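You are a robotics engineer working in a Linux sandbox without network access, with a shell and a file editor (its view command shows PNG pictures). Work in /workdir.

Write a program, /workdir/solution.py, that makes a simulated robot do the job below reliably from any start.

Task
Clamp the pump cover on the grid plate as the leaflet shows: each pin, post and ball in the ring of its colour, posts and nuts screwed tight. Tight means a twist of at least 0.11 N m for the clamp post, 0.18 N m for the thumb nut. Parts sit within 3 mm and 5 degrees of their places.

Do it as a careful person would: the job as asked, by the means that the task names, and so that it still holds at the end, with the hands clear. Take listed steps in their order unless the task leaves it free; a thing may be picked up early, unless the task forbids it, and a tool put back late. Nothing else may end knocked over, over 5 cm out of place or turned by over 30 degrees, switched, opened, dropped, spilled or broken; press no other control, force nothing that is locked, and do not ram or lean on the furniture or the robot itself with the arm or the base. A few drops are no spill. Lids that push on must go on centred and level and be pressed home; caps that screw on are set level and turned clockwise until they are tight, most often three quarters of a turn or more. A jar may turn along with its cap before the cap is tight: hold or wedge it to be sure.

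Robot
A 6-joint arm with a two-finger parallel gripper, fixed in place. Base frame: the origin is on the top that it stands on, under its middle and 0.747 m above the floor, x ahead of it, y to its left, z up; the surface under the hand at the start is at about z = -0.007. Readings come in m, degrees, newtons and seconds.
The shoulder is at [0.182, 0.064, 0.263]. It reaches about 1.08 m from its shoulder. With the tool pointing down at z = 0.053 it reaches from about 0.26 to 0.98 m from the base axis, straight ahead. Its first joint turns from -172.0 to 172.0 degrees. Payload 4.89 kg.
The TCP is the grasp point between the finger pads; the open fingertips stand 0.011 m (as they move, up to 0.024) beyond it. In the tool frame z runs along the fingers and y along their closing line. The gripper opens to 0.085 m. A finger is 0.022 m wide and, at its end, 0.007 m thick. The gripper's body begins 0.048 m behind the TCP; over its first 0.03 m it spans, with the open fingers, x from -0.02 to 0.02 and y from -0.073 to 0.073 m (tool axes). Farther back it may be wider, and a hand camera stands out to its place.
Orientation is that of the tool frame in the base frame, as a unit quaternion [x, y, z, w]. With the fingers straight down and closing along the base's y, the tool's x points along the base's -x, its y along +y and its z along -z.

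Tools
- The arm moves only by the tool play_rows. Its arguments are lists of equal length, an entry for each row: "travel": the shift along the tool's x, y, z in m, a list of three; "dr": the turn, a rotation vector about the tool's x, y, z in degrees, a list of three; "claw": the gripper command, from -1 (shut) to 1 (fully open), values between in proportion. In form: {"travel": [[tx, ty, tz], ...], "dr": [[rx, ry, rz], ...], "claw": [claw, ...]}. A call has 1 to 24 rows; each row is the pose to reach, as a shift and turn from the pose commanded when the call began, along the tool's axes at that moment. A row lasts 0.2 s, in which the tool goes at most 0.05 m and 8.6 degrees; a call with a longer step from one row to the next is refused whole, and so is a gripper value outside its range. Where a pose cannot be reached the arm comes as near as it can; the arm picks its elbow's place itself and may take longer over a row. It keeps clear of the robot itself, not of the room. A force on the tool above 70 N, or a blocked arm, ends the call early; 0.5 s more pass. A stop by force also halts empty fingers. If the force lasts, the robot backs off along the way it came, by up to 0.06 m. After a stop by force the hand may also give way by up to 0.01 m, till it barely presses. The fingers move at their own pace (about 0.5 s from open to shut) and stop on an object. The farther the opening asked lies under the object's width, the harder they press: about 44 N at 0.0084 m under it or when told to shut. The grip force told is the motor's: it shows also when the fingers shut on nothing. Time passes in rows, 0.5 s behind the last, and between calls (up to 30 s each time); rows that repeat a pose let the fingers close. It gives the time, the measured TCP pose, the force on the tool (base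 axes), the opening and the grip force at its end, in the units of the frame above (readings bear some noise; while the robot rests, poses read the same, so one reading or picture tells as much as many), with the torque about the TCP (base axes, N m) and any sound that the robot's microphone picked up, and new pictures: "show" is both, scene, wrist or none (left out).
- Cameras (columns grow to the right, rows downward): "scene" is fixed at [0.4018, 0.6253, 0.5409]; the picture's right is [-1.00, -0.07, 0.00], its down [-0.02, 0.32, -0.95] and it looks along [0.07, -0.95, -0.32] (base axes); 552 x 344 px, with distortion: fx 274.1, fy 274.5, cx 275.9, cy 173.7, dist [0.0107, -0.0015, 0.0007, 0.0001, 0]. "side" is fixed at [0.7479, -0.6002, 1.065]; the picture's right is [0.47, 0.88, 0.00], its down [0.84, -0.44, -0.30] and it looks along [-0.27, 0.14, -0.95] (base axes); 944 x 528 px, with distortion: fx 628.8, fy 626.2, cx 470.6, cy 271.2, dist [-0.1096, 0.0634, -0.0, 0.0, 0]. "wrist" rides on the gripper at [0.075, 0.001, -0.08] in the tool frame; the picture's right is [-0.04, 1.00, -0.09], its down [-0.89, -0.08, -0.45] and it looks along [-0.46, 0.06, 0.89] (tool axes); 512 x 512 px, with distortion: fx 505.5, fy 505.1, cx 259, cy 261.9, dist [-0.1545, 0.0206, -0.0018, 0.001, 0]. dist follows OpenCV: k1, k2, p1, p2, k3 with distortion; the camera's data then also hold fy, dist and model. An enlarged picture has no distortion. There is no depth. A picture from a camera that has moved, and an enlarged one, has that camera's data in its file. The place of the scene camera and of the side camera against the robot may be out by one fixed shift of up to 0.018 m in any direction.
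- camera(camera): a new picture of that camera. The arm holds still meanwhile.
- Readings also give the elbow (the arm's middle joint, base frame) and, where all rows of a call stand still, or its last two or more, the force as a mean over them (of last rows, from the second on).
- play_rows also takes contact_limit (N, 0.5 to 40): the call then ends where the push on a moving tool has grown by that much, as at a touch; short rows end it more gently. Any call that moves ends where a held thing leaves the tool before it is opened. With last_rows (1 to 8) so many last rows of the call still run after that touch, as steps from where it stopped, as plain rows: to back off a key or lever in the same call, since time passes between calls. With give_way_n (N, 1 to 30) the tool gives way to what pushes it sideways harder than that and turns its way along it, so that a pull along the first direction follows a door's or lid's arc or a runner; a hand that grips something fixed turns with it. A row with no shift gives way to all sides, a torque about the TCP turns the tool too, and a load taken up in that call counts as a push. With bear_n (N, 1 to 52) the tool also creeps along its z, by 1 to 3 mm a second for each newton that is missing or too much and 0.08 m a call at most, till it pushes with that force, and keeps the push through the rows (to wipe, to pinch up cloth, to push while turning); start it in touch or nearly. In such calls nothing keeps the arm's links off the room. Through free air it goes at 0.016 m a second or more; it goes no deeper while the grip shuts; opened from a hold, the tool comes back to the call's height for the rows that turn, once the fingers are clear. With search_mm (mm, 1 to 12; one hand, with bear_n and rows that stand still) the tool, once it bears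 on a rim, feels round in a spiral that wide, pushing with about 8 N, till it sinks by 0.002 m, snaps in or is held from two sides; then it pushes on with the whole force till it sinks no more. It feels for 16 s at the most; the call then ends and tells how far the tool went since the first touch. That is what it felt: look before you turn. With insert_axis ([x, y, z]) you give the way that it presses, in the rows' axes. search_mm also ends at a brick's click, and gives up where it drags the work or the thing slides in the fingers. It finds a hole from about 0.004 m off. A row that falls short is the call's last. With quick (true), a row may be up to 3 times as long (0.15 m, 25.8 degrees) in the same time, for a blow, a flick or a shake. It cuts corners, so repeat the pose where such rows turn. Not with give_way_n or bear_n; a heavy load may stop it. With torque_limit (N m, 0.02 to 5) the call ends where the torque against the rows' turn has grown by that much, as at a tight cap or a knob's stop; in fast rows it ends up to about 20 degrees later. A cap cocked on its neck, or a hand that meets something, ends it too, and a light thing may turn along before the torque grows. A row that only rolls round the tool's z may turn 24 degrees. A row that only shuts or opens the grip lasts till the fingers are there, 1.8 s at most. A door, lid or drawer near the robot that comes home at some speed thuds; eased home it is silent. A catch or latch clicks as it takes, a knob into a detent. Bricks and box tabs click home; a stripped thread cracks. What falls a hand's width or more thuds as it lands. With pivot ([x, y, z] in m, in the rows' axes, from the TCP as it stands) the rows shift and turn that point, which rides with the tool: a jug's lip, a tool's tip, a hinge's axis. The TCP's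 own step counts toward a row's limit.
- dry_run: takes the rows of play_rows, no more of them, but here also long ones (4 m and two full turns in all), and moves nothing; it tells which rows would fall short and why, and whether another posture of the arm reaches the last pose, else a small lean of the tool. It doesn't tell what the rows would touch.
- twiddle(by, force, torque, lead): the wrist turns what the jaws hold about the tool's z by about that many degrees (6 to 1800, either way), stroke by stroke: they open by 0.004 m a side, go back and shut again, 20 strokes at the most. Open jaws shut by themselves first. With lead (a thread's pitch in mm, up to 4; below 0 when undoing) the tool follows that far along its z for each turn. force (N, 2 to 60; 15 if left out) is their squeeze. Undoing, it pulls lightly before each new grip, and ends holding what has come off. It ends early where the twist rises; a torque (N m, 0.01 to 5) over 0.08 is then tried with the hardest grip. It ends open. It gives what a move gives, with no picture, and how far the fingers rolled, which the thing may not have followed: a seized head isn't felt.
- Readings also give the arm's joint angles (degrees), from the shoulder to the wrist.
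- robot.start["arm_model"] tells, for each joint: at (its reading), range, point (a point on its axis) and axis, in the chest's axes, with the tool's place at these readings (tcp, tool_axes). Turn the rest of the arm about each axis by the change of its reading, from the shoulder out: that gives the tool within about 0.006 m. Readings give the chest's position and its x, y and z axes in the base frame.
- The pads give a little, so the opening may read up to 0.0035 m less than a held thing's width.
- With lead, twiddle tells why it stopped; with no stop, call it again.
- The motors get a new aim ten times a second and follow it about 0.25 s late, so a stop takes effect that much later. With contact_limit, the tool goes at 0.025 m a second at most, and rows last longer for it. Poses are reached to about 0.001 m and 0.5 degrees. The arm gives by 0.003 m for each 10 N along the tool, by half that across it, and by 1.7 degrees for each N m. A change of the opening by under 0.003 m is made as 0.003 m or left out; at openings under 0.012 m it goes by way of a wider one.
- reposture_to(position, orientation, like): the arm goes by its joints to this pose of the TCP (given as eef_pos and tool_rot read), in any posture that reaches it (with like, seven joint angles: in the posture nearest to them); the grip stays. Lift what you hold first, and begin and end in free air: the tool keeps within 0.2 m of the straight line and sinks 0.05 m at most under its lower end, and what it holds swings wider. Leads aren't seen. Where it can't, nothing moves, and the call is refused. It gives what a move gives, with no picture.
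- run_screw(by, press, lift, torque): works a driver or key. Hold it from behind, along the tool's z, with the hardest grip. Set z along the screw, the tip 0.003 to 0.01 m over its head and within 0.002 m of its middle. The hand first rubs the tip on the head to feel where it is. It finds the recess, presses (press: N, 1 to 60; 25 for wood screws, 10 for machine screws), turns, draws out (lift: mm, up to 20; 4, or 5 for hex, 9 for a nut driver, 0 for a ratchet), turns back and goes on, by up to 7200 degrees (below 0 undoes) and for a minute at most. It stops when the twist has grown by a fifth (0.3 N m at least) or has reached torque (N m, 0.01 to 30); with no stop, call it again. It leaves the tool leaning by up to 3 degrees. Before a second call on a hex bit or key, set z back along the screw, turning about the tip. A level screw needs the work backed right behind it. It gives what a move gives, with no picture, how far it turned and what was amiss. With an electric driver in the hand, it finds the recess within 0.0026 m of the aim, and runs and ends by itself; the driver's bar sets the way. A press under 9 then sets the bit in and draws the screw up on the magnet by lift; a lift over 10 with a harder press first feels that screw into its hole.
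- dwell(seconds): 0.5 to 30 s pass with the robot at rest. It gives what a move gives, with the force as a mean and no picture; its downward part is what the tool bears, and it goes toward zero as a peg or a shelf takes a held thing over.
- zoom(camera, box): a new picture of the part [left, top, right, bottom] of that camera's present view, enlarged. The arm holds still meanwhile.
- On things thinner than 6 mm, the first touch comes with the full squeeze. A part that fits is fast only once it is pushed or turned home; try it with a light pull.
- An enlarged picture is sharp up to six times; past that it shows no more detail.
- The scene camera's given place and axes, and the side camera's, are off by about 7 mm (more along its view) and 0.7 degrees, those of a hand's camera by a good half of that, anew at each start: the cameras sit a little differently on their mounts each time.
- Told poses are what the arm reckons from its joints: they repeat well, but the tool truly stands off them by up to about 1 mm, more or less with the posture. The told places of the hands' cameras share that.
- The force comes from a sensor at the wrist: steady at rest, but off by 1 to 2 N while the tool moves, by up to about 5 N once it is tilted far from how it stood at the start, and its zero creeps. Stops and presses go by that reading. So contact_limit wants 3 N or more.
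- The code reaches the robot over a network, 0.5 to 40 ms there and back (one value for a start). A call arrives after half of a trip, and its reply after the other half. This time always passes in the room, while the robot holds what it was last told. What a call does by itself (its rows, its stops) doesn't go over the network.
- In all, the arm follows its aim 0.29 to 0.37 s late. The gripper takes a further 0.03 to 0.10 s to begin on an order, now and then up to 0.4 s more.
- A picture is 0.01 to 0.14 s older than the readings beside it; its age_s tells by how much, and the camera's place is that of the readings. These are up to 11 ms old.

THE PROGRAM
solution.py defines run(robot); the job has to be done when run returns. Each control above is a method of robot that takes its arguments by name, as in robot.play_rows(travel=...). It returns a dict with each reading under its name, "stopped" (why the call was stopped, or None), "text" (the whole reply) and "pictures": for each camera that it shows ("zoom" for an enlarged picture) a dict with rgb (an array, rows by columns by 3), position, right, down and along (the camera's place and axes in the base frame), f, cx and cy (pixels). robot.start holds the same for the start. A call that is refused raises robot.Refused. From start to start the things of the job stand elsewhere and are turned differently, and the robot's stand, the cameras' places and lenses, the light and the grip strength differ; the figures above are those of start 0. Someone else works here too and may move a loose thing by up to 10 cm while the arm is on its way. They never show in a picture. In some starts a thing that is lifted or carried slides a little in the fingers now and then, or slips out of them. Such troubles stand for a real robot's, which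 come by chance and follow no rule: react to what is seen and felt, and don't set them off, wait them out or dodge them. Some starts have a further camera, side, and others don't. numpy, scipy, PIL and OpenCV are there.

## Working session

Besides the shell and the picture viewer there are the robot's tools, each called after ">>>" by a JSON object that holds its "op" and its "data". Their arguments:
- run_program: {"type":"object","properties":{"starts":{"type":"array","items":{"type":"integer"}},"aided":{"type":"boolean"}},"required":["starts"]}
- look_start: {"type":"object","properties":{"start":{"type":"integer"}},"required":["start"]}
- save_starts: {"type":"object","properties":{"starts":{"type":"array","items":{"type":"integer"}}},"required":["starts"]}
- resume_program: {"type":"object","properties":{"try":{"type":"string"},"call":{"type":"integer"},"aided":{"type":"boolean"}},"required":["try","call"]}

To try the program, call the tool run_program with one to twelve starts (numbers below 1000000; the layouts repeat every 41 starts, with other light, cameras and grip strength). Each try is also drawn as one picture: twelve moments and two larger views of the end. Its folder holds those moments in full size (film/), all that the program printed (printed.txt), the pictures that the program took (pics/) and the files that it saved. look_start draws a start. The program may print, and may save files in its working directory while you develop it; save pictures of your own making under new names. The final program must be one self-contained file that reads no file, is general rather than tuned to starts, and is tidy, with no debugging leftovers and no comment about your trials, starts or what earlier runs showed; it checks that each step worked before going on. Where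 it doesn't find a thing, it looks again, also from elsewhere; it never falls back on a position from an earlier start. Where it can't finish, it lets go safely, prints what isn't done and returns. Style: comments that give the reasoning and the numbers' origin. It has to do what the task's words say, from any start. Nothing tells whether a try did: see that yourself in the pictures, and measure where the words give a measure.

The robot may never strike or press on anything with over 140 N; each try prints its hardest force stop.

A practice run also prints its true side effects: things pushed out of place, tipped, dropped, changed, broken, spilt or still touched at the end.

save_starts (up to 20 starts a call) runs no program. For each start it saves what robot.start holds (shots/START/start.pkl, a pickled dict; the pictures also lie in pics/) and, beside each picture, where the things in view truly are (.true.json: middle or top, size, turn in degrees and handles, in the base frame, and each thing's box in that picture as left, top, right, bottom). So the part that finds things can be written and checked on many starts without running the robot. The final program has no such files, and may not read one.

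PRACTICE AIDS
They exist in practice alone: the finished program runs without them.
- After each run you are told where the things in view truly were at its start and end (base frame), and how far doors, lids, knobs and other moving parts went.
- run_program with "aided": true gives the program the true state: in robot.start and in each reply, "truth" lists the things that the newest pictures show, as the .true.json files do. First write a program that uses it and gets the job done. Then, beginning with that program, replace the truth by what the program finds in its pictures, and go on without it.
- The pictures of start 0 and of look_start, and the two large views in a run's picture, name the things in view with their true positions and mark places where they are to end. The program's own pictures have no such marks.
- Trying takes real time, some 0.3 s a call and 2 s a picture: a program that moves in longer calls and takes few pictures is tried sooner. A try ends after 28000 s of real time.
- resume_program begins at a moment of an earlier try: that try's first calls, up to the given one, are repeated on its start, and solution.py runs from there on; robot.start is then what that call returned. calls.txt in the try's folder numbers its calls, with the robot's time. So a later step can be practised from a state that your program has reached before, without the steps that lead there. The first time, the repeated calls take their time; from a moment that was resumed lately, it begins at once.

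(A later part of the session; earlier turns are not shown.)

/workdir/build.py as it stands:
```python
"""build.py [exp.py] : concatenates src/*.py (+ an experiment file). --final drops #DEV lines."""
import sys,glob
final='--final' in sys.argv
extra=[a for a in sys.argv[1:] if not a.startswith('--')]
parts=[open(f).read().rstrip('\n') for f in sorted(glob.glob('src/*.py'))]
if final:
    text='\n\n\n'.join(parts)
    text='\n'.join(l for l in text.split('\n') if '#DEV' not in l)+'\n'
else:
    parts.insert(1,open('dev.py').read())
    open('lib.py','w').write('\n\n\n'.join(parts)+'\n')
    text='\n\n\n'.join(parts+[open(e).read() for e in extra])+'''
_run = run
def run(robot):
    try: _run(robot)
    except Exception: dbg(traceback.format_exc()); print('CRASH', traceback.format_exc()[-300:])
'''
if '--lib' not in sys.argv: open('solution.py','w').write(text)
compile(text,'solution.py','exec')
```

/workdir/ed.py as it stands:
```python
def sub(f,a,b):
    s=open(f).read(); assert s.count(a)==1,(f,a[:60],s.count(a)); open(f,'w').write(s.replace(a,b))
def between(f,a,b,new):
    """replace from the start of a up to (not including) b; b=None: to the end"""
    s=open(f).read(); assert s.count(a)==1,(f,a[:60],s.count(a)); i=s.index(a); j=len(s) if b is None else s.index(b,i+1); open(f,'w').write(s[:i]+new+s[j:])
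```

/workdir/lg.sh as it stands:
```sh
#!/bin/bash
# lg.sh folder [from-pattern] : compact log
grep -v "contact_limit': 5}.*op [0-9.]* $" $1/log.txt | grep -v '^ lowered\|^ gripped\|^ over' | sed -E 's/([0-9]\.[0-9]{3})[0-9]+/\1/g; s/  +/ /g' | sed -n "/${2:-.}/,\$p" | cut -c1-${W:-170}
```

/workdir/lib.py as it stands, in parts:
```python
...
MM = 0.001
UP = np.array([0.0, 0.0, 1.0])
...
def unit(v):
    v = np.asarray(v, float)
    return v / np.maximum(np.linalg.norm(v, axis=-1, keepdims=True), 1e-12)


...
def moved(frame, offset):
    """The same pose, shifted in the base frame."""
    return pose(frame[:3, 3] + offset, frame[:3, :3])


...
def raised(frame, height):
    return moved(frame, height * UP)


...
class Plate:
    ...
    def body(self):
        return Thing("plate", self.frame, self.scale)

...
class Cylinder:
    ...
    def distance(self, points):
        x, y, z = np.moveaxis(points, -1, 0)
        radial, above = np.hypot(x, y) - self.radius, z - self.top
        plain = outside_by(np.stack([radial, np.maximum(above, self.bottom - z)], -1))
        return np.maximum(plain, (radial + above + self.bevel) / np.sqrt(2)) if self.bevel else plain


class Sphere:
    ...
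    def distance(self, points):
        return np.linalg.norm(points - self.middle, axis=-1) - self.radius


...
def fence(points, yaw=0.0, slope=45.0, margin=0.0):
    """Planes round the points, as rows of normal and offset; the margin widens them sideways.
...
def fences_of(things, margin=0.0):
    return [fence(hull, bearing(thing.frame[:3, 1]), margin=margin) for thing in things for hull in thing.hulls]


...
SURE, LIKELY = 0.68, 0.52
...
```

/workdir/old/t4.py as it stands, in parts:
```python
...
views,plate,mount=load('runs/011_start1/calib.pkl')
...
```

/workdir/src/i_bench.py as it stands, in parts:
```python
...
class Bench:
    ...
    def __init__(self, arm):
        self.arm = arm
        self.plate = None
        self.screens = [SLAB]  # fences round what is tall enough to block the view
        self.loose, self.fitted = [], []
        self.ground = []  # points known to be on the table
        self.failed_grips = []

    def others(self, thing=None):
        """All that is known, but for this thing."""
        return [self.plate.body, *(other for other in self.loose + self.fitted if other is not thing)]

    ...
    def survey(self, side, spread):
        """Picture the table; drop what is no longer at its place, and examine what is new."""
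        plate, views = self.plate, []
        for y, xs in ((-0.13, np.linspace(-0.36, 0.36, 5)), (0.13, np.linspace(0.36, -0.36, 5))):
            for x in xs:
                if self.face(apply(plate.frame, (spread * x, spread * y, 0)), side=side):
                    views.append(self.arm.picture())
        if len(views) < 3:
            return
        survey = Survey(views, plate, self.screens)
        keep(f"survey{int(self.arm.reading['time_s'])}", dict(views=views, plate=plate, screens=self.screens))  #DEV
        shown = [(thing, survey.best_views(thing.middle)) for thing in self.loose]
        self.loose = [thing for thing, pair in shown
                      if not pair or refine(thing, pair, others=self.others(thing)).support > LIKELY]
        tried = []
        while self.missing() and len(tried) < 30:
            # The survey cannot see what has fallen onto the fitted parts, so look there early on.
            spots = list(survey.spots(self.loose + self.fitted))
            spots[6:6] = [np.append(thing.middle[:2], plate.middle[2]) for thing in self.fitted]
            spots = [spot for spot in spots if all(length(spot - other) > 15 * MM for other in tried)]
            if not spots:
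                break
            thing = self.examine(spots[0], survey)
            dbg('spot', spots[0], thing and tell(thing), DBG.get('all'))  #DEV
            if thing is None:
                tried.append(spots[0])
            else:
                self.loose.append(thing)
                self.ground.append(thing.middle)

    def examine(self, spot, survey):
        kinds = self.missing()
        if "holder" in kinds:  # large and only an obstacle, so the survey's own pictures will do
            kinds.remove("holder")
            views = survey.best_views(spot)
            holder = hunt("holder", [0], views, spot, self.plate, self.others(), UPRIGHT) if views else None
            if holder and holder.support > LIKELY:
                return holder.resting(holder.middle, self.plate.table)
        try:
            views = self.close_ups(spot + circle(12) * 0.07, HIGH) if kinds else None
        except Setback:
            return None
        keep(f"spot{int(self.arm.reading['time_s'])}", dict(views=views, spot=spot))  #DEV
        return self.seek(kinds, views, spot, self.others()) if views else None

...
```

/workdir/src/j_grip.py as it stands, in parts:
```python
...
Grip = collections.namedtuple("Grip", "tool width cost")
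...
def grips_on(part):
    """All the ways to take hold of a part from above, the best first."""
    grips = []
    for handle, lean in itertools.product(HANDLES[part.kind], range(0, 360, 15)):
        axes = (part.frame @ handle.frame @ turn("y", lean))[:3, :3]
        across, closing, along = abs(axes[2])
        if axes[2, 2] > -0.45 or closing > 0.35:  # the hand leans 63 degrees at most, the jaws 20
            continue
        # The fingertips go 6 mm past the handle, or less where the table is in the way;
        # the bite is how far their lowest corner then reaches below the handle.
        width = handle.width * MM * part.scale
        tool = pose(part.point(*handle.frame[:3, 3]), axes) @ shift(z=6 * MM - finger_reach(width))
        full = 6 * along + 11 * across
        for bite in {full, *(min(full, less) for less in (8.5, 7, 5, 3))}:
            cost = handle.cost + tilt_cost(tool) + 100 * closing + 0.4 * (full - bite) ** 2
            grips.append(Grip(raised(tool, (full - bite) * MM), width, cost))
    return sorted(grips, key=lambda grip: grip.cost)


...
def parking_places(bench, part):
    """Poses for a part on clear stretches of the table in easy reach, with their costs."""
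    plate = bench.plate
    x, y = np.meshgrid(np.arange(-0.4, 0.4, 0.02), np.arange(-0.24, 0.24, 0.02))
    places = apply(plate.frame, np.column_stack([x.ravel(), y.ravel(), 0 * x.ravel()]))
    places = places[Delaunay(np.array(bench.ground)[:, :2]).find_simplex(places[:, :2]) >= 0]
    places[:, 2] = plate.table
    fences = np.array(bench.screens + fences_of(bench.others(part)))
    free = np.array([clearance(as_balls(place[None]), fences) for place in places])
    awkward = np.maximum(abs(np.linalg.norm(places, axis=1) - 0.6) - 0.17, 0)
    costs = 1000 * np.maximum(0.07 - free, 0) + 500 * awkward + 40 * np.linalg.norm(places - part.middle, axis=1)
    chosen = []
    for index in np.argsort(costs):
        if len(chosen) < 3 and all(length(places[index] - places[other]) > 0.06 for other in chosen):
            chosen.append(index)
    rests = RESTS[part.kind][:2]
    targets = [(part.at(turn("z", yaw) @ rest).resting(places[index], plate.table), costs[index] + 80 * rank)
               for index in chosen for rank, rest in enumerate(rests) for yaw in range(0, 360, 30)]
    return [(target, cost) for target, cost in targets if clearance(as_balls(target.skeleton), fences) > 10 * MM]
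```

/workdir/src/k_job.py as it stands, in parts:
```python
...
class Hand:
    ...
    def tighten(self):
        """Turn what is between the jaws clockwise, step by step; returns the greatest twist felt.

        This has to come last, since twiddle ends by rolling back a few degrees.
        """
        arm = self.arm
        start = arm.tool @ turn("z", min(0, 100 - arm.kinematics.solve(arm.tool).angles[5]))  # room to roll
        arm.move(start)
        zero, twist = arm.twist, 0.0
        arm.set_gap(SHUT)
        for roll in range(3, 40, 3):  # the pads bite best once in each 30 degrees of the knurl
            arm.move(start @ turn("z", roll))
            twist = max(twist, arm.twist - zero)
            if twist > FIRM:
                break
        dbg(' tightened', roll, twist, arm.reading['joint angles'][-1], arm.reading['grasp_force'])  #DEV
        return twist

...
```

```bash
cd /workdir && python3 - <<'E'
from ed import *
f='src/i_bench.py'
sub(f,'''            if holder and holder.support > LIKELY:
                return''','''            # The plate's corners and holes can pass for it, too.
            if holder and holder.support > SURE and self.plate.body.distance(holder.middle) > 0.03:
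                return''')
sub(f,'''        self.failed_grips = []
''','''        self.unexplained = []  # spots where something shows that is no part of the kit
        self.failed_grips = []
''')
sub(f,'''        tried = []
        while''','''        tried = self.unexplained = []
        while''')
f='src/j_grip.py'
sub(f,'''    fences = np.array(bench.screens + fences_of(bench.others(part)))
''','''    fences = np.array(bench.screens + fences_of(bench.others(part))
                      + [fence(spot[None]) for spot in bench.unexplained])
''')
sub(f,'''        full = 6 * along + 11 * across
''','''        full = 6 * along + 11 * across
        upward = unit(UP - axes[2, 1] * axes[:, 1])  # along the pads, so the part stays midway between them
''')
sub(f,"Grip(raised(tool, (full - bite) * MM), width, cost)","Grip(moved(tool, (full - bite) * MM * upward), width, cost)")
f='src/k_job.py'
sub(f,'''        for roll in range(3, 40, 3):  # the pads bite best once in each 30 degrees of the knurl
''','''        # A strong grip gains 0.3 N m in a degree, so the first steps are half of one. A weak grip
        # slips, and bites best once in each 30 degrees of the knurl.
        for roll in np.geomspace(8.5, 48, 30) - 8:
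''')
E
python3 build.py; export OMP_NUM_THREADS=1 OPENBLAS_NUM_THREADS=1; python3 t4.py 43 46 | grep -v '^fetch\|^aside'
```

```text
43 11s green:15/15 g12 c4 h50 | PARK | green:45/45 g12 c39 h67 | red p:61/30 g12 c121 h70 | locat:45/45 g12 c44 h65
46 9s green:45/45 g12 c39 h71 | PARK | red p:33/60 g12 c66 h68 | nut:15/15 g12 c4 h112
```

>>> {"op": "run_program", "data": {"starts": [50,51,93,53,56,57,59,84]}}

```text
start 50: the program ran to its end; ended at 854 s after 409 calls; force stops 2, the hardest at 70 N; side effects: none; picture: runs/029_start50/film.png
truly, at the start (base frame, m): locating pin middle [0.61, -0.24, 0.015], turned -74.0 degrees; locating pin middle [0.488, 0.052, 0.015], turned 31.0 degrees; rest pin middle [0.57, 0.109, 0.01], turned -144.0 degrees; tooling ball middle [0.611, -0.136, 0.024], turned 72.0 degrees; pump cover middle [0.779, 0.222, 0.008], turned 10.0 degrees; clamp arm middle [0.915, 0.192, -0.001], turned -5.0 degrees; clamp arm middle [0.952, 0.094, -0.001], turned 105.0 degrees; clamp post middle [0.608, 0.052, 0.005], turned 9.0 degrees; thumb nut middle [0.877, -0.034, 0.003], turned 15.0 degrees; clamp post middle [0.525, -0.215, 0.005], turned -124.0 degrees; thumb nut middle [0.903, 0.082, 0.003], turned 170.0 degrees; fixture leaflet middle [0.505, 0.293, 0.119], turned 39.0 degrees; cylinder leaflet middle [0.285, 0.648, 0.119], turned -147.0 degrees
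truly, at the end (base frame, m): locating pin middle [0.61, -0.24, 0.015], turned -74.0 degrees; locating pin middle [0.488, 0.052, 0.015], turned 31.0 degrees; rest pin middle [0.57, 0.109, 0.01], turned -144.0 degrees; tooling ball middle [0.611, -0.136, 0.024], turned 72.0 degrees; pump cover middle [0.779, 0.222, 0.008], turned 10.0 degrees; clamp arm middle [0.915, 0.192, -0.001], turned -5.0 degrees; clamp arm middle [0.952, 0.094, -0.001], turned 105.0 degrees; clamp post middle [0.64, 0.069, 0.005], turned 102.0 degrees; thumb nut middle [0.877, -0.034, 0.003], turned 15.0 degrees; clamp post middle [0.779, 0.049, 0.029], turned 0.0 degrees; thumb nut middle [0.903, 0.082, 0.003], turned 170.0 degrees; fixture leaflet middle [0.505, 0.293, 0.119], turned 39.0 degrees; pin holder middle [0.51, -0.063, 0.003], turned -98.0 degrees
Setback: the red post is not in the fingers.
Setback: the red post is not in the fingers.
Setback: the red post is not in the fingers.
Setback: the red post is not in the fingers.
Setback: the red post is not in the fingers.
Setback: the red post is not in the fingers.
Setback: the red post is not in the fingers.
Not done: the same step failed 7 times. Still to be fitted: red post, ball, rest pin, locating pin, locating pin, cover, clamp arm, clamp arm, nut, nut.

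start 51: the program ran to its end; ended at 1406 s after 492 calls; force stops 0; side effects: none; picture: runs/029_start51/film.png
truly, at the start (base frame, m): locating pin middle [0.612, -0.001, 0.017], turned -38.0 degrees; locating pin middle [0.569, -0.06, 0.017], turned 167.0 degrees; rest pin middle [0.595, -0.266, 0.012], turned -156.0 degrees; tooling ball middle [0.441, -0.257, 0.026], turned 161.0 degrees; pump cover middle [0.701, 0.024, 0.01], turned 90.0 degrees; clamp arm middle [0.761, -0.214, 0.001], turned 129.0 degrees; clamp arm middle [0.793, -0.062, 0.001], turned 112.0 degrees; clamp post middle [0.365, -0.254, 0.007], turned 165.0 degrees; thumb nut middle [0.839, -0.236, 0.006], turned 2.0 degrees; clamp post middle [0.326, -0.034, 0.007], turned -29.0 degrees; thumb nut middle [0.93, -0.193, 0.006], turned -57.0 degrees; fixture leaflet middle [0.429, 0.155, 0.136], turned 8.0 degrees
truly, at the end (base frame, m): locating pin middle [0.556, -0.148, 0.02], turned -94.0 degrees; locating pin middle [0.5, -0.154, 0.02], turned 142.0 degrees; rest pin middle [0.525, -0.123, 0.015], turned 53.0 degrees; tooling ball middle [0.59, -0.201, 0.029], turned 169.0 degrees; pump cover middle [0.527, -0.139, 0.044], turned 6.0 degrees; clamp arm middle [0.592, -0.144, 0.047], turned -174.0 degrees; clamp arm middle [0.464, -0.158, 0.047], turned 5.0 degrees; clamp post middle [0.444, -0.16, 0.031], turned 79.0 degrees; thumb nut middle [0.612, -0.141, 0.06], turned -105.0 degrees; clamp post middle [0.612, -0.141, 0.031], turned -72.0 degrees; thumb nut middle [0.444, -0.16, 0.06], turned 155.0 degrees; fixture leaflet middle [0.429, 0.156, 0.136], turned 7.0 degrees; pin holder middle [0.261, -0.163, 0.005], turned -3.0 degrees
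The cover is clamped.

start 93: the program ran to its end; ended at 1409 s after 498 calls; force stops 0; side effects: none; picture: runs/029_start93/film.png
truly, at the start (base frame, m): locating pin middle [0.399, -0.393, 0.017], turned 72.0 degrees; locating pin middle [0.645, -0.253, 0.017], turned -82.0 degrees; rest pin middle [0.136, -0.309, 0.012], turned -163.0 degrees; tooling ball middle [0.526, -0.231, 0.026], turned 150.0 degrees; pump cover middle [0.715, -0.463, 0.01], turned -62.0 degrees; clamp arm middle [0.627, -0.469, 0.001], turned -93.0 degrees; clamp arm middle [0.857, -0.292, 0.001], turned 89.0 degrees; clamp post middle [0.539, -0.448, 0.007], turned 179.0 degrees; thumb nut middle [0.656, -0.165, 0.005], turned -94.0 degrees; clamp post middle [0.242, -0.196, 0.007], turned 29.0 degrees; thumb nut middle [0.738, -0.282, 0.005], turned -145.0 degrees; pin holder middle [0.335, -0.31, 0.005], turned 22.0 degrees
truly, at the end (base frame, m): locating pin middle [0.592, -0.344, 0.02], turned -12.0 degrees; locating pin middle [0.534, -0.346, 0.02], turned -156.0 degrees; rest pin middle [0.563, -0.315, 0.015], turned 159.0 degrees; tooling ball middle [0.623, -0.4, 0.029], turned 56.0 degrees; pump cover middle [0.563, -0.334, 0.044], turned 2.0 degrees; clamp arm middle [0.63, -0.342, 0.047], turned -179.0 degrees; clamp arm middle [0.498, -0.347, 0.047], turned 1.0 degrees; clamp post middle [0.477, -0.348, 0.031], turned -53.0 degrees; thumb nut middle [0.477, -0.348, 0.061], turned -101.0 degrees; clamp post middle [0.65, -0.341, 0.031], turned -172.0 degrees; thumb nut middle [0.65, -0.341, 0.061], turned -46.0 degrees; pin holder middle [0.335, -0.31, 0.005], turned 22.0 degrees; fixture leaflet middle [0.613, 0.001, 0.121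], turned -11.0 degrees
The cover is clamped.

start 53: the program ran to its end; ended at 1482 s after 495 calls; force stops 0; side effects: none; picture: runs/029_start53/film.png
truly, at the start (base frame, m): locating pin middle [0.056, -0.895, 0.02], turned -80.0 degrees; locating pin middle [0.427, -0.696, 0.02], turned -145.0 degrees; rest pin middle [0.378, -0.812, 0.015], turned 86.0 degrees; tooling ball middle [0.413, -0.747, 0.029], turned -1.0 degrees; pump cover middle [0.187, -0.675, 0.012], turned -86.0 degrees; clamp arm middle [0.292, -0.37, 0.003], turned -22.0 degrees; clamp arm middle [0.426, -0.502, 0.003], turned -68.0 degrees; clamp post middle [0.421, -0.831, 0.009], turned 132.0 degrees; thumb nut middle [0.211, -0.419, 0.008], turned 146.0 degrees; clamp post middle [0.211, -0.539, 0.011], turned -130.0 degrees; thumb nut middle [0.475, -0.505, 0.008], turned 176.0 degrees; fixture leaflet middle [-0.014, -0.539, 0.139], turned 76.0 degrees
truly, at the end (base frame, m): locating pin middle [0.315, -0.562, 0.023], turned 59.0 degrees; locating pin middle [0.311, -0.621, 0.023], turned -14.0 degrees; rest pin middle [0.283, -0.59, 0.018], turned -138.0 degrees; tooling ball middle [0.376, -0.536, 0.032], turned 164.0 degrees; pump cover middle [0.302, -0.591, 0.048], turned 86.0 degrees; clamp arm middle [0.309, -0.66, 0.051], turned 86.0 degrees; clamp arm middle [0.317, -0.524, 0.051], turned -93.0 degrees; clamp post middle [0.307, -0.681, 0.034], turned -86.0 degrees; thumb nut middle [0.319, -0.503, 0.065], turned 150.0 degrees; clamp post middle [0.319, -0.503, 0.034], turned 160.0 degrees; thumb nut middle [0.307, -0.681, 0.065], turned -168.0 degrees; pin holder middle [0.228, -0.874, 0.007], turned 82.0 degrees
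The cover is clamped.

start 56: the program ran to its end; ended at 1463 s after 592 calls; force stops 0; side effects: none; picture: runs/029_start56/film.png
truly, at the start (base frame, m): locating pin middle [0.417, -0.292, 0.024], turned -24.0 degrees; locating pin middle [0.229, -0.416, 0.019], turned -139.0 degrees; rest pin middle [0.477, -0.199, 0.014], turned 34.0 degrees; tooling ball middle [0.627, -0.177, 0.007], turned -6.0 degrees; pump cover middle [0.773, -0.237, 0.012], turned 165.0 degrees; clamp arm middle [0.639, -0.443, 0.003], turned 25.0 degrees; clamp arm middle [0.821, -0.438, 0.003], turned -85.0 degrees; clamp post middle [0.318, -0.379, 0.009], turned 144.0 degrees; thumb nut middle [0.786, -0.381, 0.007], turned -99.0 degrees; clamp post middle [0.484, -0.147, 0.009], turned 31.0 degrees; thumb nut middle [0.707, -0.333, 0.007], turned 78.0 degrees; pin holder middle [0.3, -0.178, 0.007], turned -55.0 degrees
truly, at the end (base frame, m): locating pin middle [0.498, -0.296, 0.022], turned -59.0 degrees; locating pin middle [0.557, -0.3, 0.022], turned 3.0 degrees; rest pin middle [0.529, -0.268, 0.017], turned 138.0 degrees; tooling ball middle [0.582, -0.361, 0.032], turned -41.0 degrees; pump cover middle [0.528, -0.287, 0.047], turned -4.0 degrees; clamp arm middle [0.594, -0.302, 0.05], turned 176.0 degrees; clamp arm middle [0.459, -0.294, 0.05], turned -6.0 degrees; clamp post middle [0.439, -0.292, 0.034], turned 74.0 degrees; thumb nut middle [0.439, -0.292, 0.065], turned 58.0 degrees; clamp post middle [0.616, -0.304, 0.034], turned 139.0 degrees; thumb nut middle [0.616, -0.304, 0.065], turned -83.0 degrees; fixture leaflet middle [0.621, 0.009, 0.124], turned -7.0 degrees; pin holder middle [0.3, -0.178, 0.007], turned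 -55.0 degrees
Setback: the red post is no longer where it was.
The cover is clamped.

start 57: the program ran to its end; ended at 1481 s after 507 calls; force stops 0; side effects: none; picture: runs/029_start57/film.png
truly, at the start (base frame, m): locating pin middle [0.314, -0.355, 0.011], turned 144.0 degrees; locating pin middle [0.421, -0.458, 0.011], turned 142.0 degrees; rest pin middle [0.356, -0.243, 0.007], turned -173.0 degrees; tooling ball middle [0.389, -0.146, 0.02], turned -104.0 degrees; pump cover middle [0.753, -0.342, 0.004], turned 134.0 degrees; clamp arm middle [0.592, -0.481, -0.004], turned -100.0 degrees; clamp arm middle [0.752, -0.479, -0.004], turned 35.0 degrees; clamp post middle [0.13, -0.27, 0.002], turned -78.0 degrees; thumb nut middle [0.672, -0.477, 0.0], turned -154.0 degrees; clamp post middle [0.64, -0.262, 0.002], turned 130.0 degrees; thumb nut middle [0.796, -0.252, 0.0], turned -76.0 degrees; fixture leaflet middle [0.546, -0.021, 0.119], turned -5.0 degrees
truly, at the end (base frame, m): locating pin middle [0.531, -0.332, 0.014], turned 101.0 degrees; locating pin middle [0.475, -0.326, 0.014], turned -95.0 degrees; rest pin middle [0.506, -0.301, 0.009], turned -77.0 degrees; tooling ball middle [0.552, -0.39, 0.023], turned 119.0 degrees; pump cover middle [0.504, -0.319, 0.038], turned -6.0 degrees; clamp arm middle [0.566, -0.335, 0.041], turned 171.0 degrees; clamp arm middle [0.439, -0.325, 0.041], turned -9.0 degrees; clamp post middle [0.42, -0.321, 0.025], turned 7.0 degrees; thumb nut middle [0.586, -0.338, 0.054], turned -106.0 degrees; clamp post middle [0.586, -0.338, 0.025], turned 38.0 degrees; thumb nut middle [0.42, -0.321, 0.054], turned -136.0 degrees; pin holder middle [0.253, -0.264, 0.0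], turned -6.0 degrees; fixture leaflet middle [0.546, -0.021, 0.119], turned -5.0 degrees
The cover is clamped.

start 59: the program ran to its end; ended at 1470 s after 562 calls; force stops 0; side effects: none; picture: runs/029_start59/film.png
truly, at the start (base frame, m): locating pin middle [0.073, -0.485, 0.014], turned -109.0 degrees; locating pin middle [0.059, -0.326, 0.014], turned 24.0 degrees; rest pin middle [0.188, -0.43, 0.009], turned -144.0 degrees; tooling ball middle [0.269, -0.499, 0.001], turned 95.0 degrees; pump cover middle [0.403, -0.609, 0.006], turned 34.0 degrees; clamp arm middle [0.688, -0.471, -0.003], turned 49.0 degrees; clamp arm middle [0.505, -0.337, -0.003], turned -113.0 degrees; clamp post middle [0.113, -0.474, 0.003], turned -157.0 degrees; thumb nut middle [0.613, -0.669, 0.002], turned 88.0 degrees; clamp post middle [0.16, -0.232, 0.003], turned -31.0 degrees; thumb nut middle [0.585, -0.34, 0.002], turned -113.0 degrees; pin holder middle [0.197, -0.352, 0.001], turned 166.0 degrees; fixture leaflet middle [0.608, -0.163, 0.121], turned -6.0 degrees
truly, at the end (base frame, m): locating pin middle [0.406, -0.446, 0.017], turned -71.0 degrees; locating pin middle [0.463, -0.461, 0.017], turned 110.0 degrees; rest pin middle [0.441, -0.425, 0.012], turned 175.0 degrees; tooling ball middle [0.477, -0.526, 0.026], turned -129.0 degrees; pump cover middle [0.437, -0.442, 0.042], turned -14.0 degrees; clamp arm middle [0.368, -0.438, 0.045], turned -15.0 degrees; clamp arm middle [0.5, -0.471, 0.045], turned 166.0 degrees; clamp post middle [0.347, -0.432, 0.028], turned 116.0 degrees; thumb nut middle [0.347, -0.432, 0.06], turned -85.0 degrees; clamp post middle [0.521, -0.476, 0.028], turned 6.0 degrees; thumb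 nut middle [0.521, -0.476, 0.06], turned 2.0 degrees; pin holder middle [0.197, -0.352, 0.001], turned 166.0 degrees
Setback: the ball is no longer where it was.
The cover is clamped.

start 84: the program ran to its end; ended at 1555 s after 591 calls; force stops 0; side effects: none; picture: runs/029_start84/film.png
truly, at the start (base frame, m): locating pin middle [0.23, -0.46, 0.012], turned 104.0 degrees; locating pin middle [0.27, -0.595, 0.0], turned -56.0 degrees; rest pin middle [0.469, -0.342, 0.007], turned -103.0 degrees; tooling ball middle [0.428, -0.314, 0.021], turned -42.0 degrees; pump cover middle [0.484, -0.523, 0.005], turned 92.0 degrees; clamp arm middle [0.544, -0.723, -0.004], turned -19.0 degrees; clamp arm middle [0.412, -0.82, -0.004], turned 3.0 degrees; clamp post middle [0.121, -0.237, 0.002], turned -109.0 degrees; thumb nut middle [0.465, -0.704, 0.0], turned 88.0 degrees; clamp post middle [0.292, -0.113, 0.002], turned -172.0 degrees; thumb nut middle [0.389, -0.596, 0.0], turned 17.0 degrees; fixture leaflet middle [0.657, -0.305, 0.122], turned -63.0 degrees
truly, at the end (base frame, m): locating pin middle [0.316, -0.42, 0.015], turned -160.0 degrees; locating pin middle [0.345, -0.471, 0.015], turned -108.0 degrees; rest pin middle [0.355, -0.431, 0.01], turned -11.0 degrees; tooling ball middle [0.309, -0.525, 0.024], turned 115.0 degrees; pump cover middle [0.34, -0.44, 0.04], turned -60.0 degrees; clamp arm middle [0.365, -0.503, 0.043], turned 119.0 degrees; clamp arm middle [0.296, -0.388, 0.043], turned -61.0 degrees; clamp post middle [0.286, -0.37, 0.026], turned -21.0 degrees; thumb nut middle [0.286, -0.37, 0.057], turned 22.0 degrees; clamp post middle [0.374, -0.521, 0.026], turned -122.0 degrees; thumb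 nut middle [0.374, -0.521, 0.057], turned -101.0 degrees; fixture leaflet middle [0.657, -0.305, 0.122], turned -63.0 degrees
Setback: the clamp arm is not in the fingers.
Setback: the nut is no longer where it was.
The cover is clamped.
```

```bash
cd /workdir
W=190 ./lg.sh runs/029_start50 "=== red post attempt 0" | head -50; grep "^ gripped" runs/029_start50/log.txt;  grep -h "^ tightened" runs/029_*/log.txt | awk '{printf "%.1f/%.2f/%.0f  ", $2,$3,$5; if (NR%4==1) print ""}'
```

```text
=== red post attempt 0 at 394s, real 267s
measured #6 red post o=[587.3 47.7 5.1] tilt=88.9 yaw=9.5 sup=0.82 [0.365 0.140 0.344]
aside #6 red post o=[587.3 47.7 5.5] tilt=90.0 yaw=9.5 sup=0.00 -> #6 red post o=[626.2 130.1 5.3] tilt=90.0 yaw=0.0 sup=0.00 (0.001, 0.008) 30.000
 hover #7 red post o=[587. 48.3 5.5] tilt=90.0 yaw=9.2 sup=0.83 [-0.255 0.447 -0. ]
SETBACK the red post is not in the fingers
spot [0.589 0.044 0.008] #7 red post o=[592.2 46.4 4. ] tilt=89.1 yaw=12.0 sup=0.70 [('red post', 0.7)]
=== red post attempt 1 at 469s, real 317s
measured #8 red post o=[592. 46.8 5.5] tilt=89.4 yaw=12.3 sup=0.77 [-0.184 0.497 1.392 ]
aside #8 red post o=[592. 46.8 5.7] tilt=90.0 yaw=12.3 sup=0.00 -> #8 red post o=[626.2 130.1 5.3] tilt=90.0 yaw=0.0 sup=0.00 (0.001, 0.008) 30.000
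 hover #9 red post o=[592.1 48.1 5.7] tilt=90.0 yaw=12.2 sup=0.85 [ 0.114 1.177 -0. ]
 [493s] {} [609.6 66.2 27.9] F [-3.65, 2.76, 6.79] op 0.035 stops so far: 1, the hardest at 70 N | stopped in row 1: the force on the tool passed its limit at 70 N (the readings are from aft
SETBACK the red post is not in the fingers
 [495s] {} [609.6 66.2 27.9] F [-0.55, 0.46, -0.35] op 0.065 stops so far: 1, the hardest at 70 N
 [496s] {} [609.7 66.3 82.4] F [-0.2, -0.4, -1.1] op 0.065 stops so far: 1, the hardest at 70 N
 [501s] {} [ 420.4 -278.5 379.3] F [-0.48, 0.5, -0.41] op 0.085 stops so far: 1, the hardest at 70 N
 [504s] {} [ 568.4 -193.8 379.6] F [-0.02, 0.65, -0.32] op 0.085 stops so far: 1, the hardest at 70 N
 [507s] {} [ 717.8 -107. 379.3] F [-0.03, 0.04, -0.41] op 0.085 stops so far: 1, the hardest at 70 N
 [510s] {} [868.7 -15.7 379.7] F [-0.24, 0.37, -0.09] op 0.085 stops so far: 1, the hardest at 70 N
 [513s] {} [866.3 62.6 380.3] F [0.32, 0.59, -0.39] op 0.085 stops so far: 1, the hardest at 70 N
 [516s] {} [814.9 258.7 379.4] F [0.42, 0.74, -0.13] op 0.085 stops so far: 1, the hardest at 70 N
 [518s] {} [731.7 186.3 379.1] F [-0.52, 0.27, -0.83] op 0.085 stops so far: 1, the hardest at 70 N
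 [521s] {} [579.5 93.6 380.3] F [0.03, -0.33, -1.53] op 0.085 stops so far: 1, the hardest at 70 N
 [524s] {} [425.6 4.1 379.7] F [-0.51, -0.16, -0.74] op 0.085 stops so far: 1, the hardest at 70 N
 [527s] {} [274.5 -77.4 379.3] F [-0.57, -0.15, -1.25] op 0.085 stops so far: 1, the hardest at 70 N
 [533s] {} [535.2 54.5 379.2] F [0.04, 0.67, -0.06] op 0.085 stops so far: 1, the hardest at 70 N
 [536s] {} [278.1 118. 379.9] F [-0.01, 1.11, -0.62] op 0.085 stops so far: 1, the hardest at 70 N
spot [0.593 0.047 0.008] #9 red post o=[597. 47.9 4.5] tilt=89.1 yaw=15.3 sup=0.72 [('red post', 0.72)]
=== red post attempt 2 at 536s, real 366s
 [541s] {} [632.1 45.2 115.1] F [0.25, 0.02, -1.0] op 0.085 stops so far: 1, the hardest at 70 N
 [545s] {} [601.6 64.8 115.6] F [0.25, -0.17, 0.31] op 0.085 stops so far: 1, the hardest at 70 N
measured #10 red post o=[597.1 48.4 5.9] tilt=89.4 yaw=15.5 sup=0.78 [0.064 0.560 1.225]
aside #10 red post o=[597.1 48.4 6.1] tilt=90.0 yaw=15.5 sup=0.00 -> #10 red post o=[626.2 130.1 5.3] tilt=90.0 yaw=0.0 sup=0.00 (0.004, 0.012) 30.000
 [556s] {} [613.2 66.2 52.6] F [0.1, -0.1, -0.1] op 0.070 stops so far: 1, the hardest at 70 N
 [558s] {} [614.3 65.6 43.6] F [-0.56, 0.09, -0.03] op 0.070 stops so far: 1, the hardest at 70 N
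 hover #11 red post o=[597.4 48.4 6.1] tilt=90.0 yaw=15.2 sup=0.81 [ 0.373 -0.087 -0. ]
 [559s] {} [614.1 66.4 41.6] F [-0.8, -0.1, 0.2] op 0.070 stops so far: 1, the hardest at 70 N
 [560s] {'contact_limit': 5} [614.6 66.2 29.7] F [0.1, 0.2, -0.6] op 0.070 stops so far: 1, the hardest at 70 N
 [562s] {'contact_limit': 5} [614.7 66. 25.7] F [-0.1, 0.5, 0.1] op 0.070 stops so far: 1, the hardest at 70 N
 [563s] {} [614.5 67.9 29. ] F [-2.43, 2.55, 4.96] op 0.033 stops so far: 2, the hardest at 70 N | stopped in row 1: the force on the tool passed its limit at 70 N (the readings are from aft
SETBACK the red post is not in the fingers
 [564s] {} [614.6 68. 29. ] F [-0.72, 0.36, -0.49] op 0.069 stops so far: 2, the hardest at 70 N
 [566s] {} [614.2 68.1 84.4] F [-1.0, -0.4, -0.9] op 0.069 stops so far: 2, the hardest at 70 N
 [572s] {} [ 473.4 -185.1 301.5] F [-0.7, 0.3, -0.6] op 0.085 stops so far: 2, the hardest at 70 N
 [574s] {} [ 421.3 -276.6 380.7] F [-0.28, 1.02, 0.16] op 0.085 stops so far: 2, the hardest at 70 N
 [577s] {} [ 568.2 -194.1 379.6] F [-0.04, 1.12, -0.33] op 0.085 stops so far: 2, the hardest at 70 N
 [580s] {} [ 718.4 -107. 380.8] F [-0.59, 0.68, -0.66] op 0.085 stops so far: 2, the hardest at 70 N
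 [583s] {} [868. -14.7 380. ] F [-0.83, 1.46, 0.17] op 0.085 stops so far: 2, the hardest at 70 N
 [586s] {} [865.9 62.1 380.4] F [0.36, 0.61, 0.14] op 0.085 stops so far: 2, the hardest at 70 N
 [589s] {} [815.1 258.1 380.5] F [0.27, 0.38, 0.12] op 0.085 stops so far: 2, the hardest at 70 N
 [591s] {} [732.5 186.9 379.5] F [-0.47, 0.66, -0.22] op 0.085 stops so far: 2, the hardest at 70 N
 gripped 0.0213 0.020854842152707345 71.4
 gripped 0.0333 0.057663158025918926 71.7
 gripped 0.0356 0.057663158025918926 0.0
 gripped 0.0333 0.057663158025918926 71.6
 gripped 0.0333 0.057663158025918926 63.9
 gripped 0.0333 0.057663158025918926 69.7
 gripped 0.0412 0.057663158025918926 70.4
 gripped 0.0333 0.057663158025918926 70.8
2.2/0.55/72  
1.0/0.31/78  2.2/0.70/79  4.9/0.46/79  4.9/0.33/79  
1.0/0.53/69  1.0/0.56/70  4.2/0.34/70  2.8/0.32/70  
21.8/0.29/36  11.6/0.30/36  1.0/0.28/36  5.7/0.29/36  
2.2/0.48/80  2.8/0.27/81  6.5/0.27/81  3.5/0.27/80  
1.0/0.56/62  1.0/0.61/61  2.8/0.49/62  1.0/0.35/62  
1.0/0.79/85  1.0/0.50/84  4.9/0.53/85  2.8/0.40/85  
1.6/0.57/55  1.0/0.48/55  2.8/0.27/54  2.2/0.44/54  
```

```bash
cd /workdir && python3 - <<'E'
import cv2,glob,numpy as np
d='runs/029_start50'
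fs=[glob.glob(f'{d}/o{k:03d}*.jpg')[0] for k in (6,7,9)]
ims=[cv2.imread(f) for f in fs]; ims=[cv2.resize(i,None,fx=380/i.shape[0],fy=380/i.shape[0]) for i in ims]
cv2.imwrite('view/a.png',np.hstack(ims))
E
grep "^aside\|^measured" runs/029_start50/log.txt | cut -c1-170 | sed -E 's/([0-9]\.[0-9]{3})[0-9]+/\1/g; s/  +/ /g; s/sup=....//g; s/->.*yaw/-> yaw/' | tail -9; grep -h "^aside" runs/02[89]*/log.txt | sed -E 's/([0-9]\.[0-9]{3})[0-9]+/\1/g; s/  +/ /g; s/sup=....//g; s/->.*yaw/-> yaw/' | head -30; grep "^ gripped" runs/02[089]*/log.txt | awk '$4>0.04'
```

```text
aside #10 red post o=[597.1 48.4 6.1] tilt=90.0 yaw=15.5  -> yaw=0.0  (0.004, 0.012) 30.000
measured #12 red post o=[602.8 50.2 5. ] tilt=89.3 yaw=18.1  [0.543 0.253 0.518]
aside #12 red post o=[602.8 50.2 5.3] tilt=90.0 yaw=18.1  -> yaw=0.0  (0.004, 0.012) 30.000
measured #14 red post o=[608.1 52.1 4.9] tilt=89.3 yaw=20.4  [0.744 0.174 0.140]
aside #14 red post o=[608.1 52.1 5.2] tilt=90.0 yaw=20.4  -> yaw=0.0  (0.004, 0.012) 30.000
measured #16 red post o=[613.8 54.3 4.2] tilt=88.8 yaw=22.3  [ 0.806 0.073 -0.453]
aside #16 red post o=[613.7 54.3 4.7] tilt=90.0 yaw=22.3  -> yaw=0.0  (0.004, 0.012) 30.000
measured #18 red post o=[614. 64.4 5.6] tilt=89.1 yaw=10.3  [0.293 0.539 0.756]
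aside #18 red post o=[614. 64.4 5.9] tilt=90.0 yaw=10.3  -> yaw=0.0  (0.004, 0.012) 30.000
aside #1 green post o=[ 313.4 -109.4 1.8] tilt=90.0 yaw=-171.4  -> yaw=90.0  (0.004, 0.012) 15.000
aside #9 red post o=[ 127.1 -216.9 2.5] tilt=90.0 yaw=-108.5  -> yaw=0.0  (0.004, 0.012) 21.090
aside #11 red post o=[ 127.3 -216.8 2.2] tilt=90.0 yaw=-108.4  -> yaw=0.0  (0.004, 0.012) 21.090
aside #14 red post o=[ 381.9 -270.3 2.1] tilt=90.0 yaw=7.6  -> yaw=60.0  (0.004, 0.012) 29.999
aside #9 locating pin o=[ 450.2 -332.7 12.2] tilt=0.0 yaw=61.6  -> yaw=0.0  (0.004, 0.012) 0.0
aside #12 red post o=[ 192.8 -381.4 8.5] tilt=90.0 yaw=141.0  -> yaw=0.0  (0.004, 0.012) 15.000
aside #6 rest pin o=[ 516.6 -105.2 11. ] tilt=0.0 yaw=42.5  -> yaw=0.0  (0.004, 0.012) 0.0
aside #8 ball o=[ 491.3 -186.4 5.5] tilt=0.0 yaw=60.6  -> yaw=0.0  (0.004, 0.012) 0.0
aside #40 clamp arm o=[1016.3 -226.7 -7. ] tilt=0.0 yaw=-86.0  -> yaw=0.0  (0.004, 0.012) 30.000
aside #6 red post o=[587.3 47.7 5.5] tilt=90.0 yaw=9.5  -> yaw=0.0  (0.001, 0.008) 30.000
aside #8 red post o=[592. 46.8 5.7] tilt=90.0 yaw=12.3  -> yaw=0.0  (0.001, 0.008) 30.000
aside #10 red post o=[597.1 48.4 6.1] tilt=90.0 yaw=15.5  -> yaw=0.0  (0.004, 0.012) 30.000
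aside #12 red post o=[602.8 50.2 5.3] tilt=90.0 yaw=18.1  -> yaw=0.0  (0.004, 0.012) 30.000
aside #14 red post o=[608.1 52.1 5.2] tilt=90.0 yaw=20.4  -> yaw=0.0  (0.004, 0.012) 30.000
aside #16 red post o=[613.7 54.3 4.7] tilt=90.0 yaw=22.3  -> yaw=0.0  (0.004, 0.012) 30.000
aside #18 red post o=[614. 64.4 5.9] tilt=90.0 yaw=10.3  -> yaw=0.0  (0.004, 0.012) 30.000
aside #1 green post o=[ 232.5 -536.6 15.8] tilt=101.9 yaw=-172.7  -> yaw=-120.0  (0.004, 0.012) 3.057
aside #6 locating pin o=[ 413.5 -291.8 14.7] tilt=22.2 yaw=-12.1  -> yaw=120.0  (0.004, 0.012) 7.171
aside #16 ball o=[ 625.7 -196.5 7.1] tilt=90.0 yaw=84.5  -> yaw=0.0  (0.004, 0.012) 2.602e-05
aside #6 red post o=[ 133.2 -465.2 2.9] tilt=90.0 yaw=-157.6  -> yaw=-150.0  (0.004, 0.012) 15.000
aside #1 green post o=[ 313.4 -109.3 1.5] tilt=90.0 yaw=-171.6  -> yaw=90.0  (0.004, 0.012) 15.000
aside #6 red post o=[ 559.8 -448.7 7.1] tilt=90.0 yaw=179.3  -> yaw=0.0  (0.004, 0.012) 1.368e-05
runs/020_start13/log.txt: gripped 0.0589 0.058503808634195686 29.8
runs/028_start47/log.txt: gripped 0.0637 0.06309077520009823 72.0
runs/029_start50/log.txt: gripped 0.0333 0.057663158025918926 71.7
runs/029_start50/log.txt: gripped 0.0356 0.057663158025918926 0.0
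runs/029_start50/log.txt: gripped 0.0333 0.057663158025918926 71.6
runs/029_start50/log.txt: gripped 0.0333 0.057663158025918926 63.9
runs/029_start50/log.txt: gripped 0.0333 0.057663158025918926 69.7
runs/029_start50/log.txt: gripped 0.0412 0.057663158025918926 70.4
runs/029_start50/log.txt: gripped 0.0333 0.057663158025918926 70.8
runs/029_start93/log.txt: gripped 0.0581 0.05782001664339672 54.5
```

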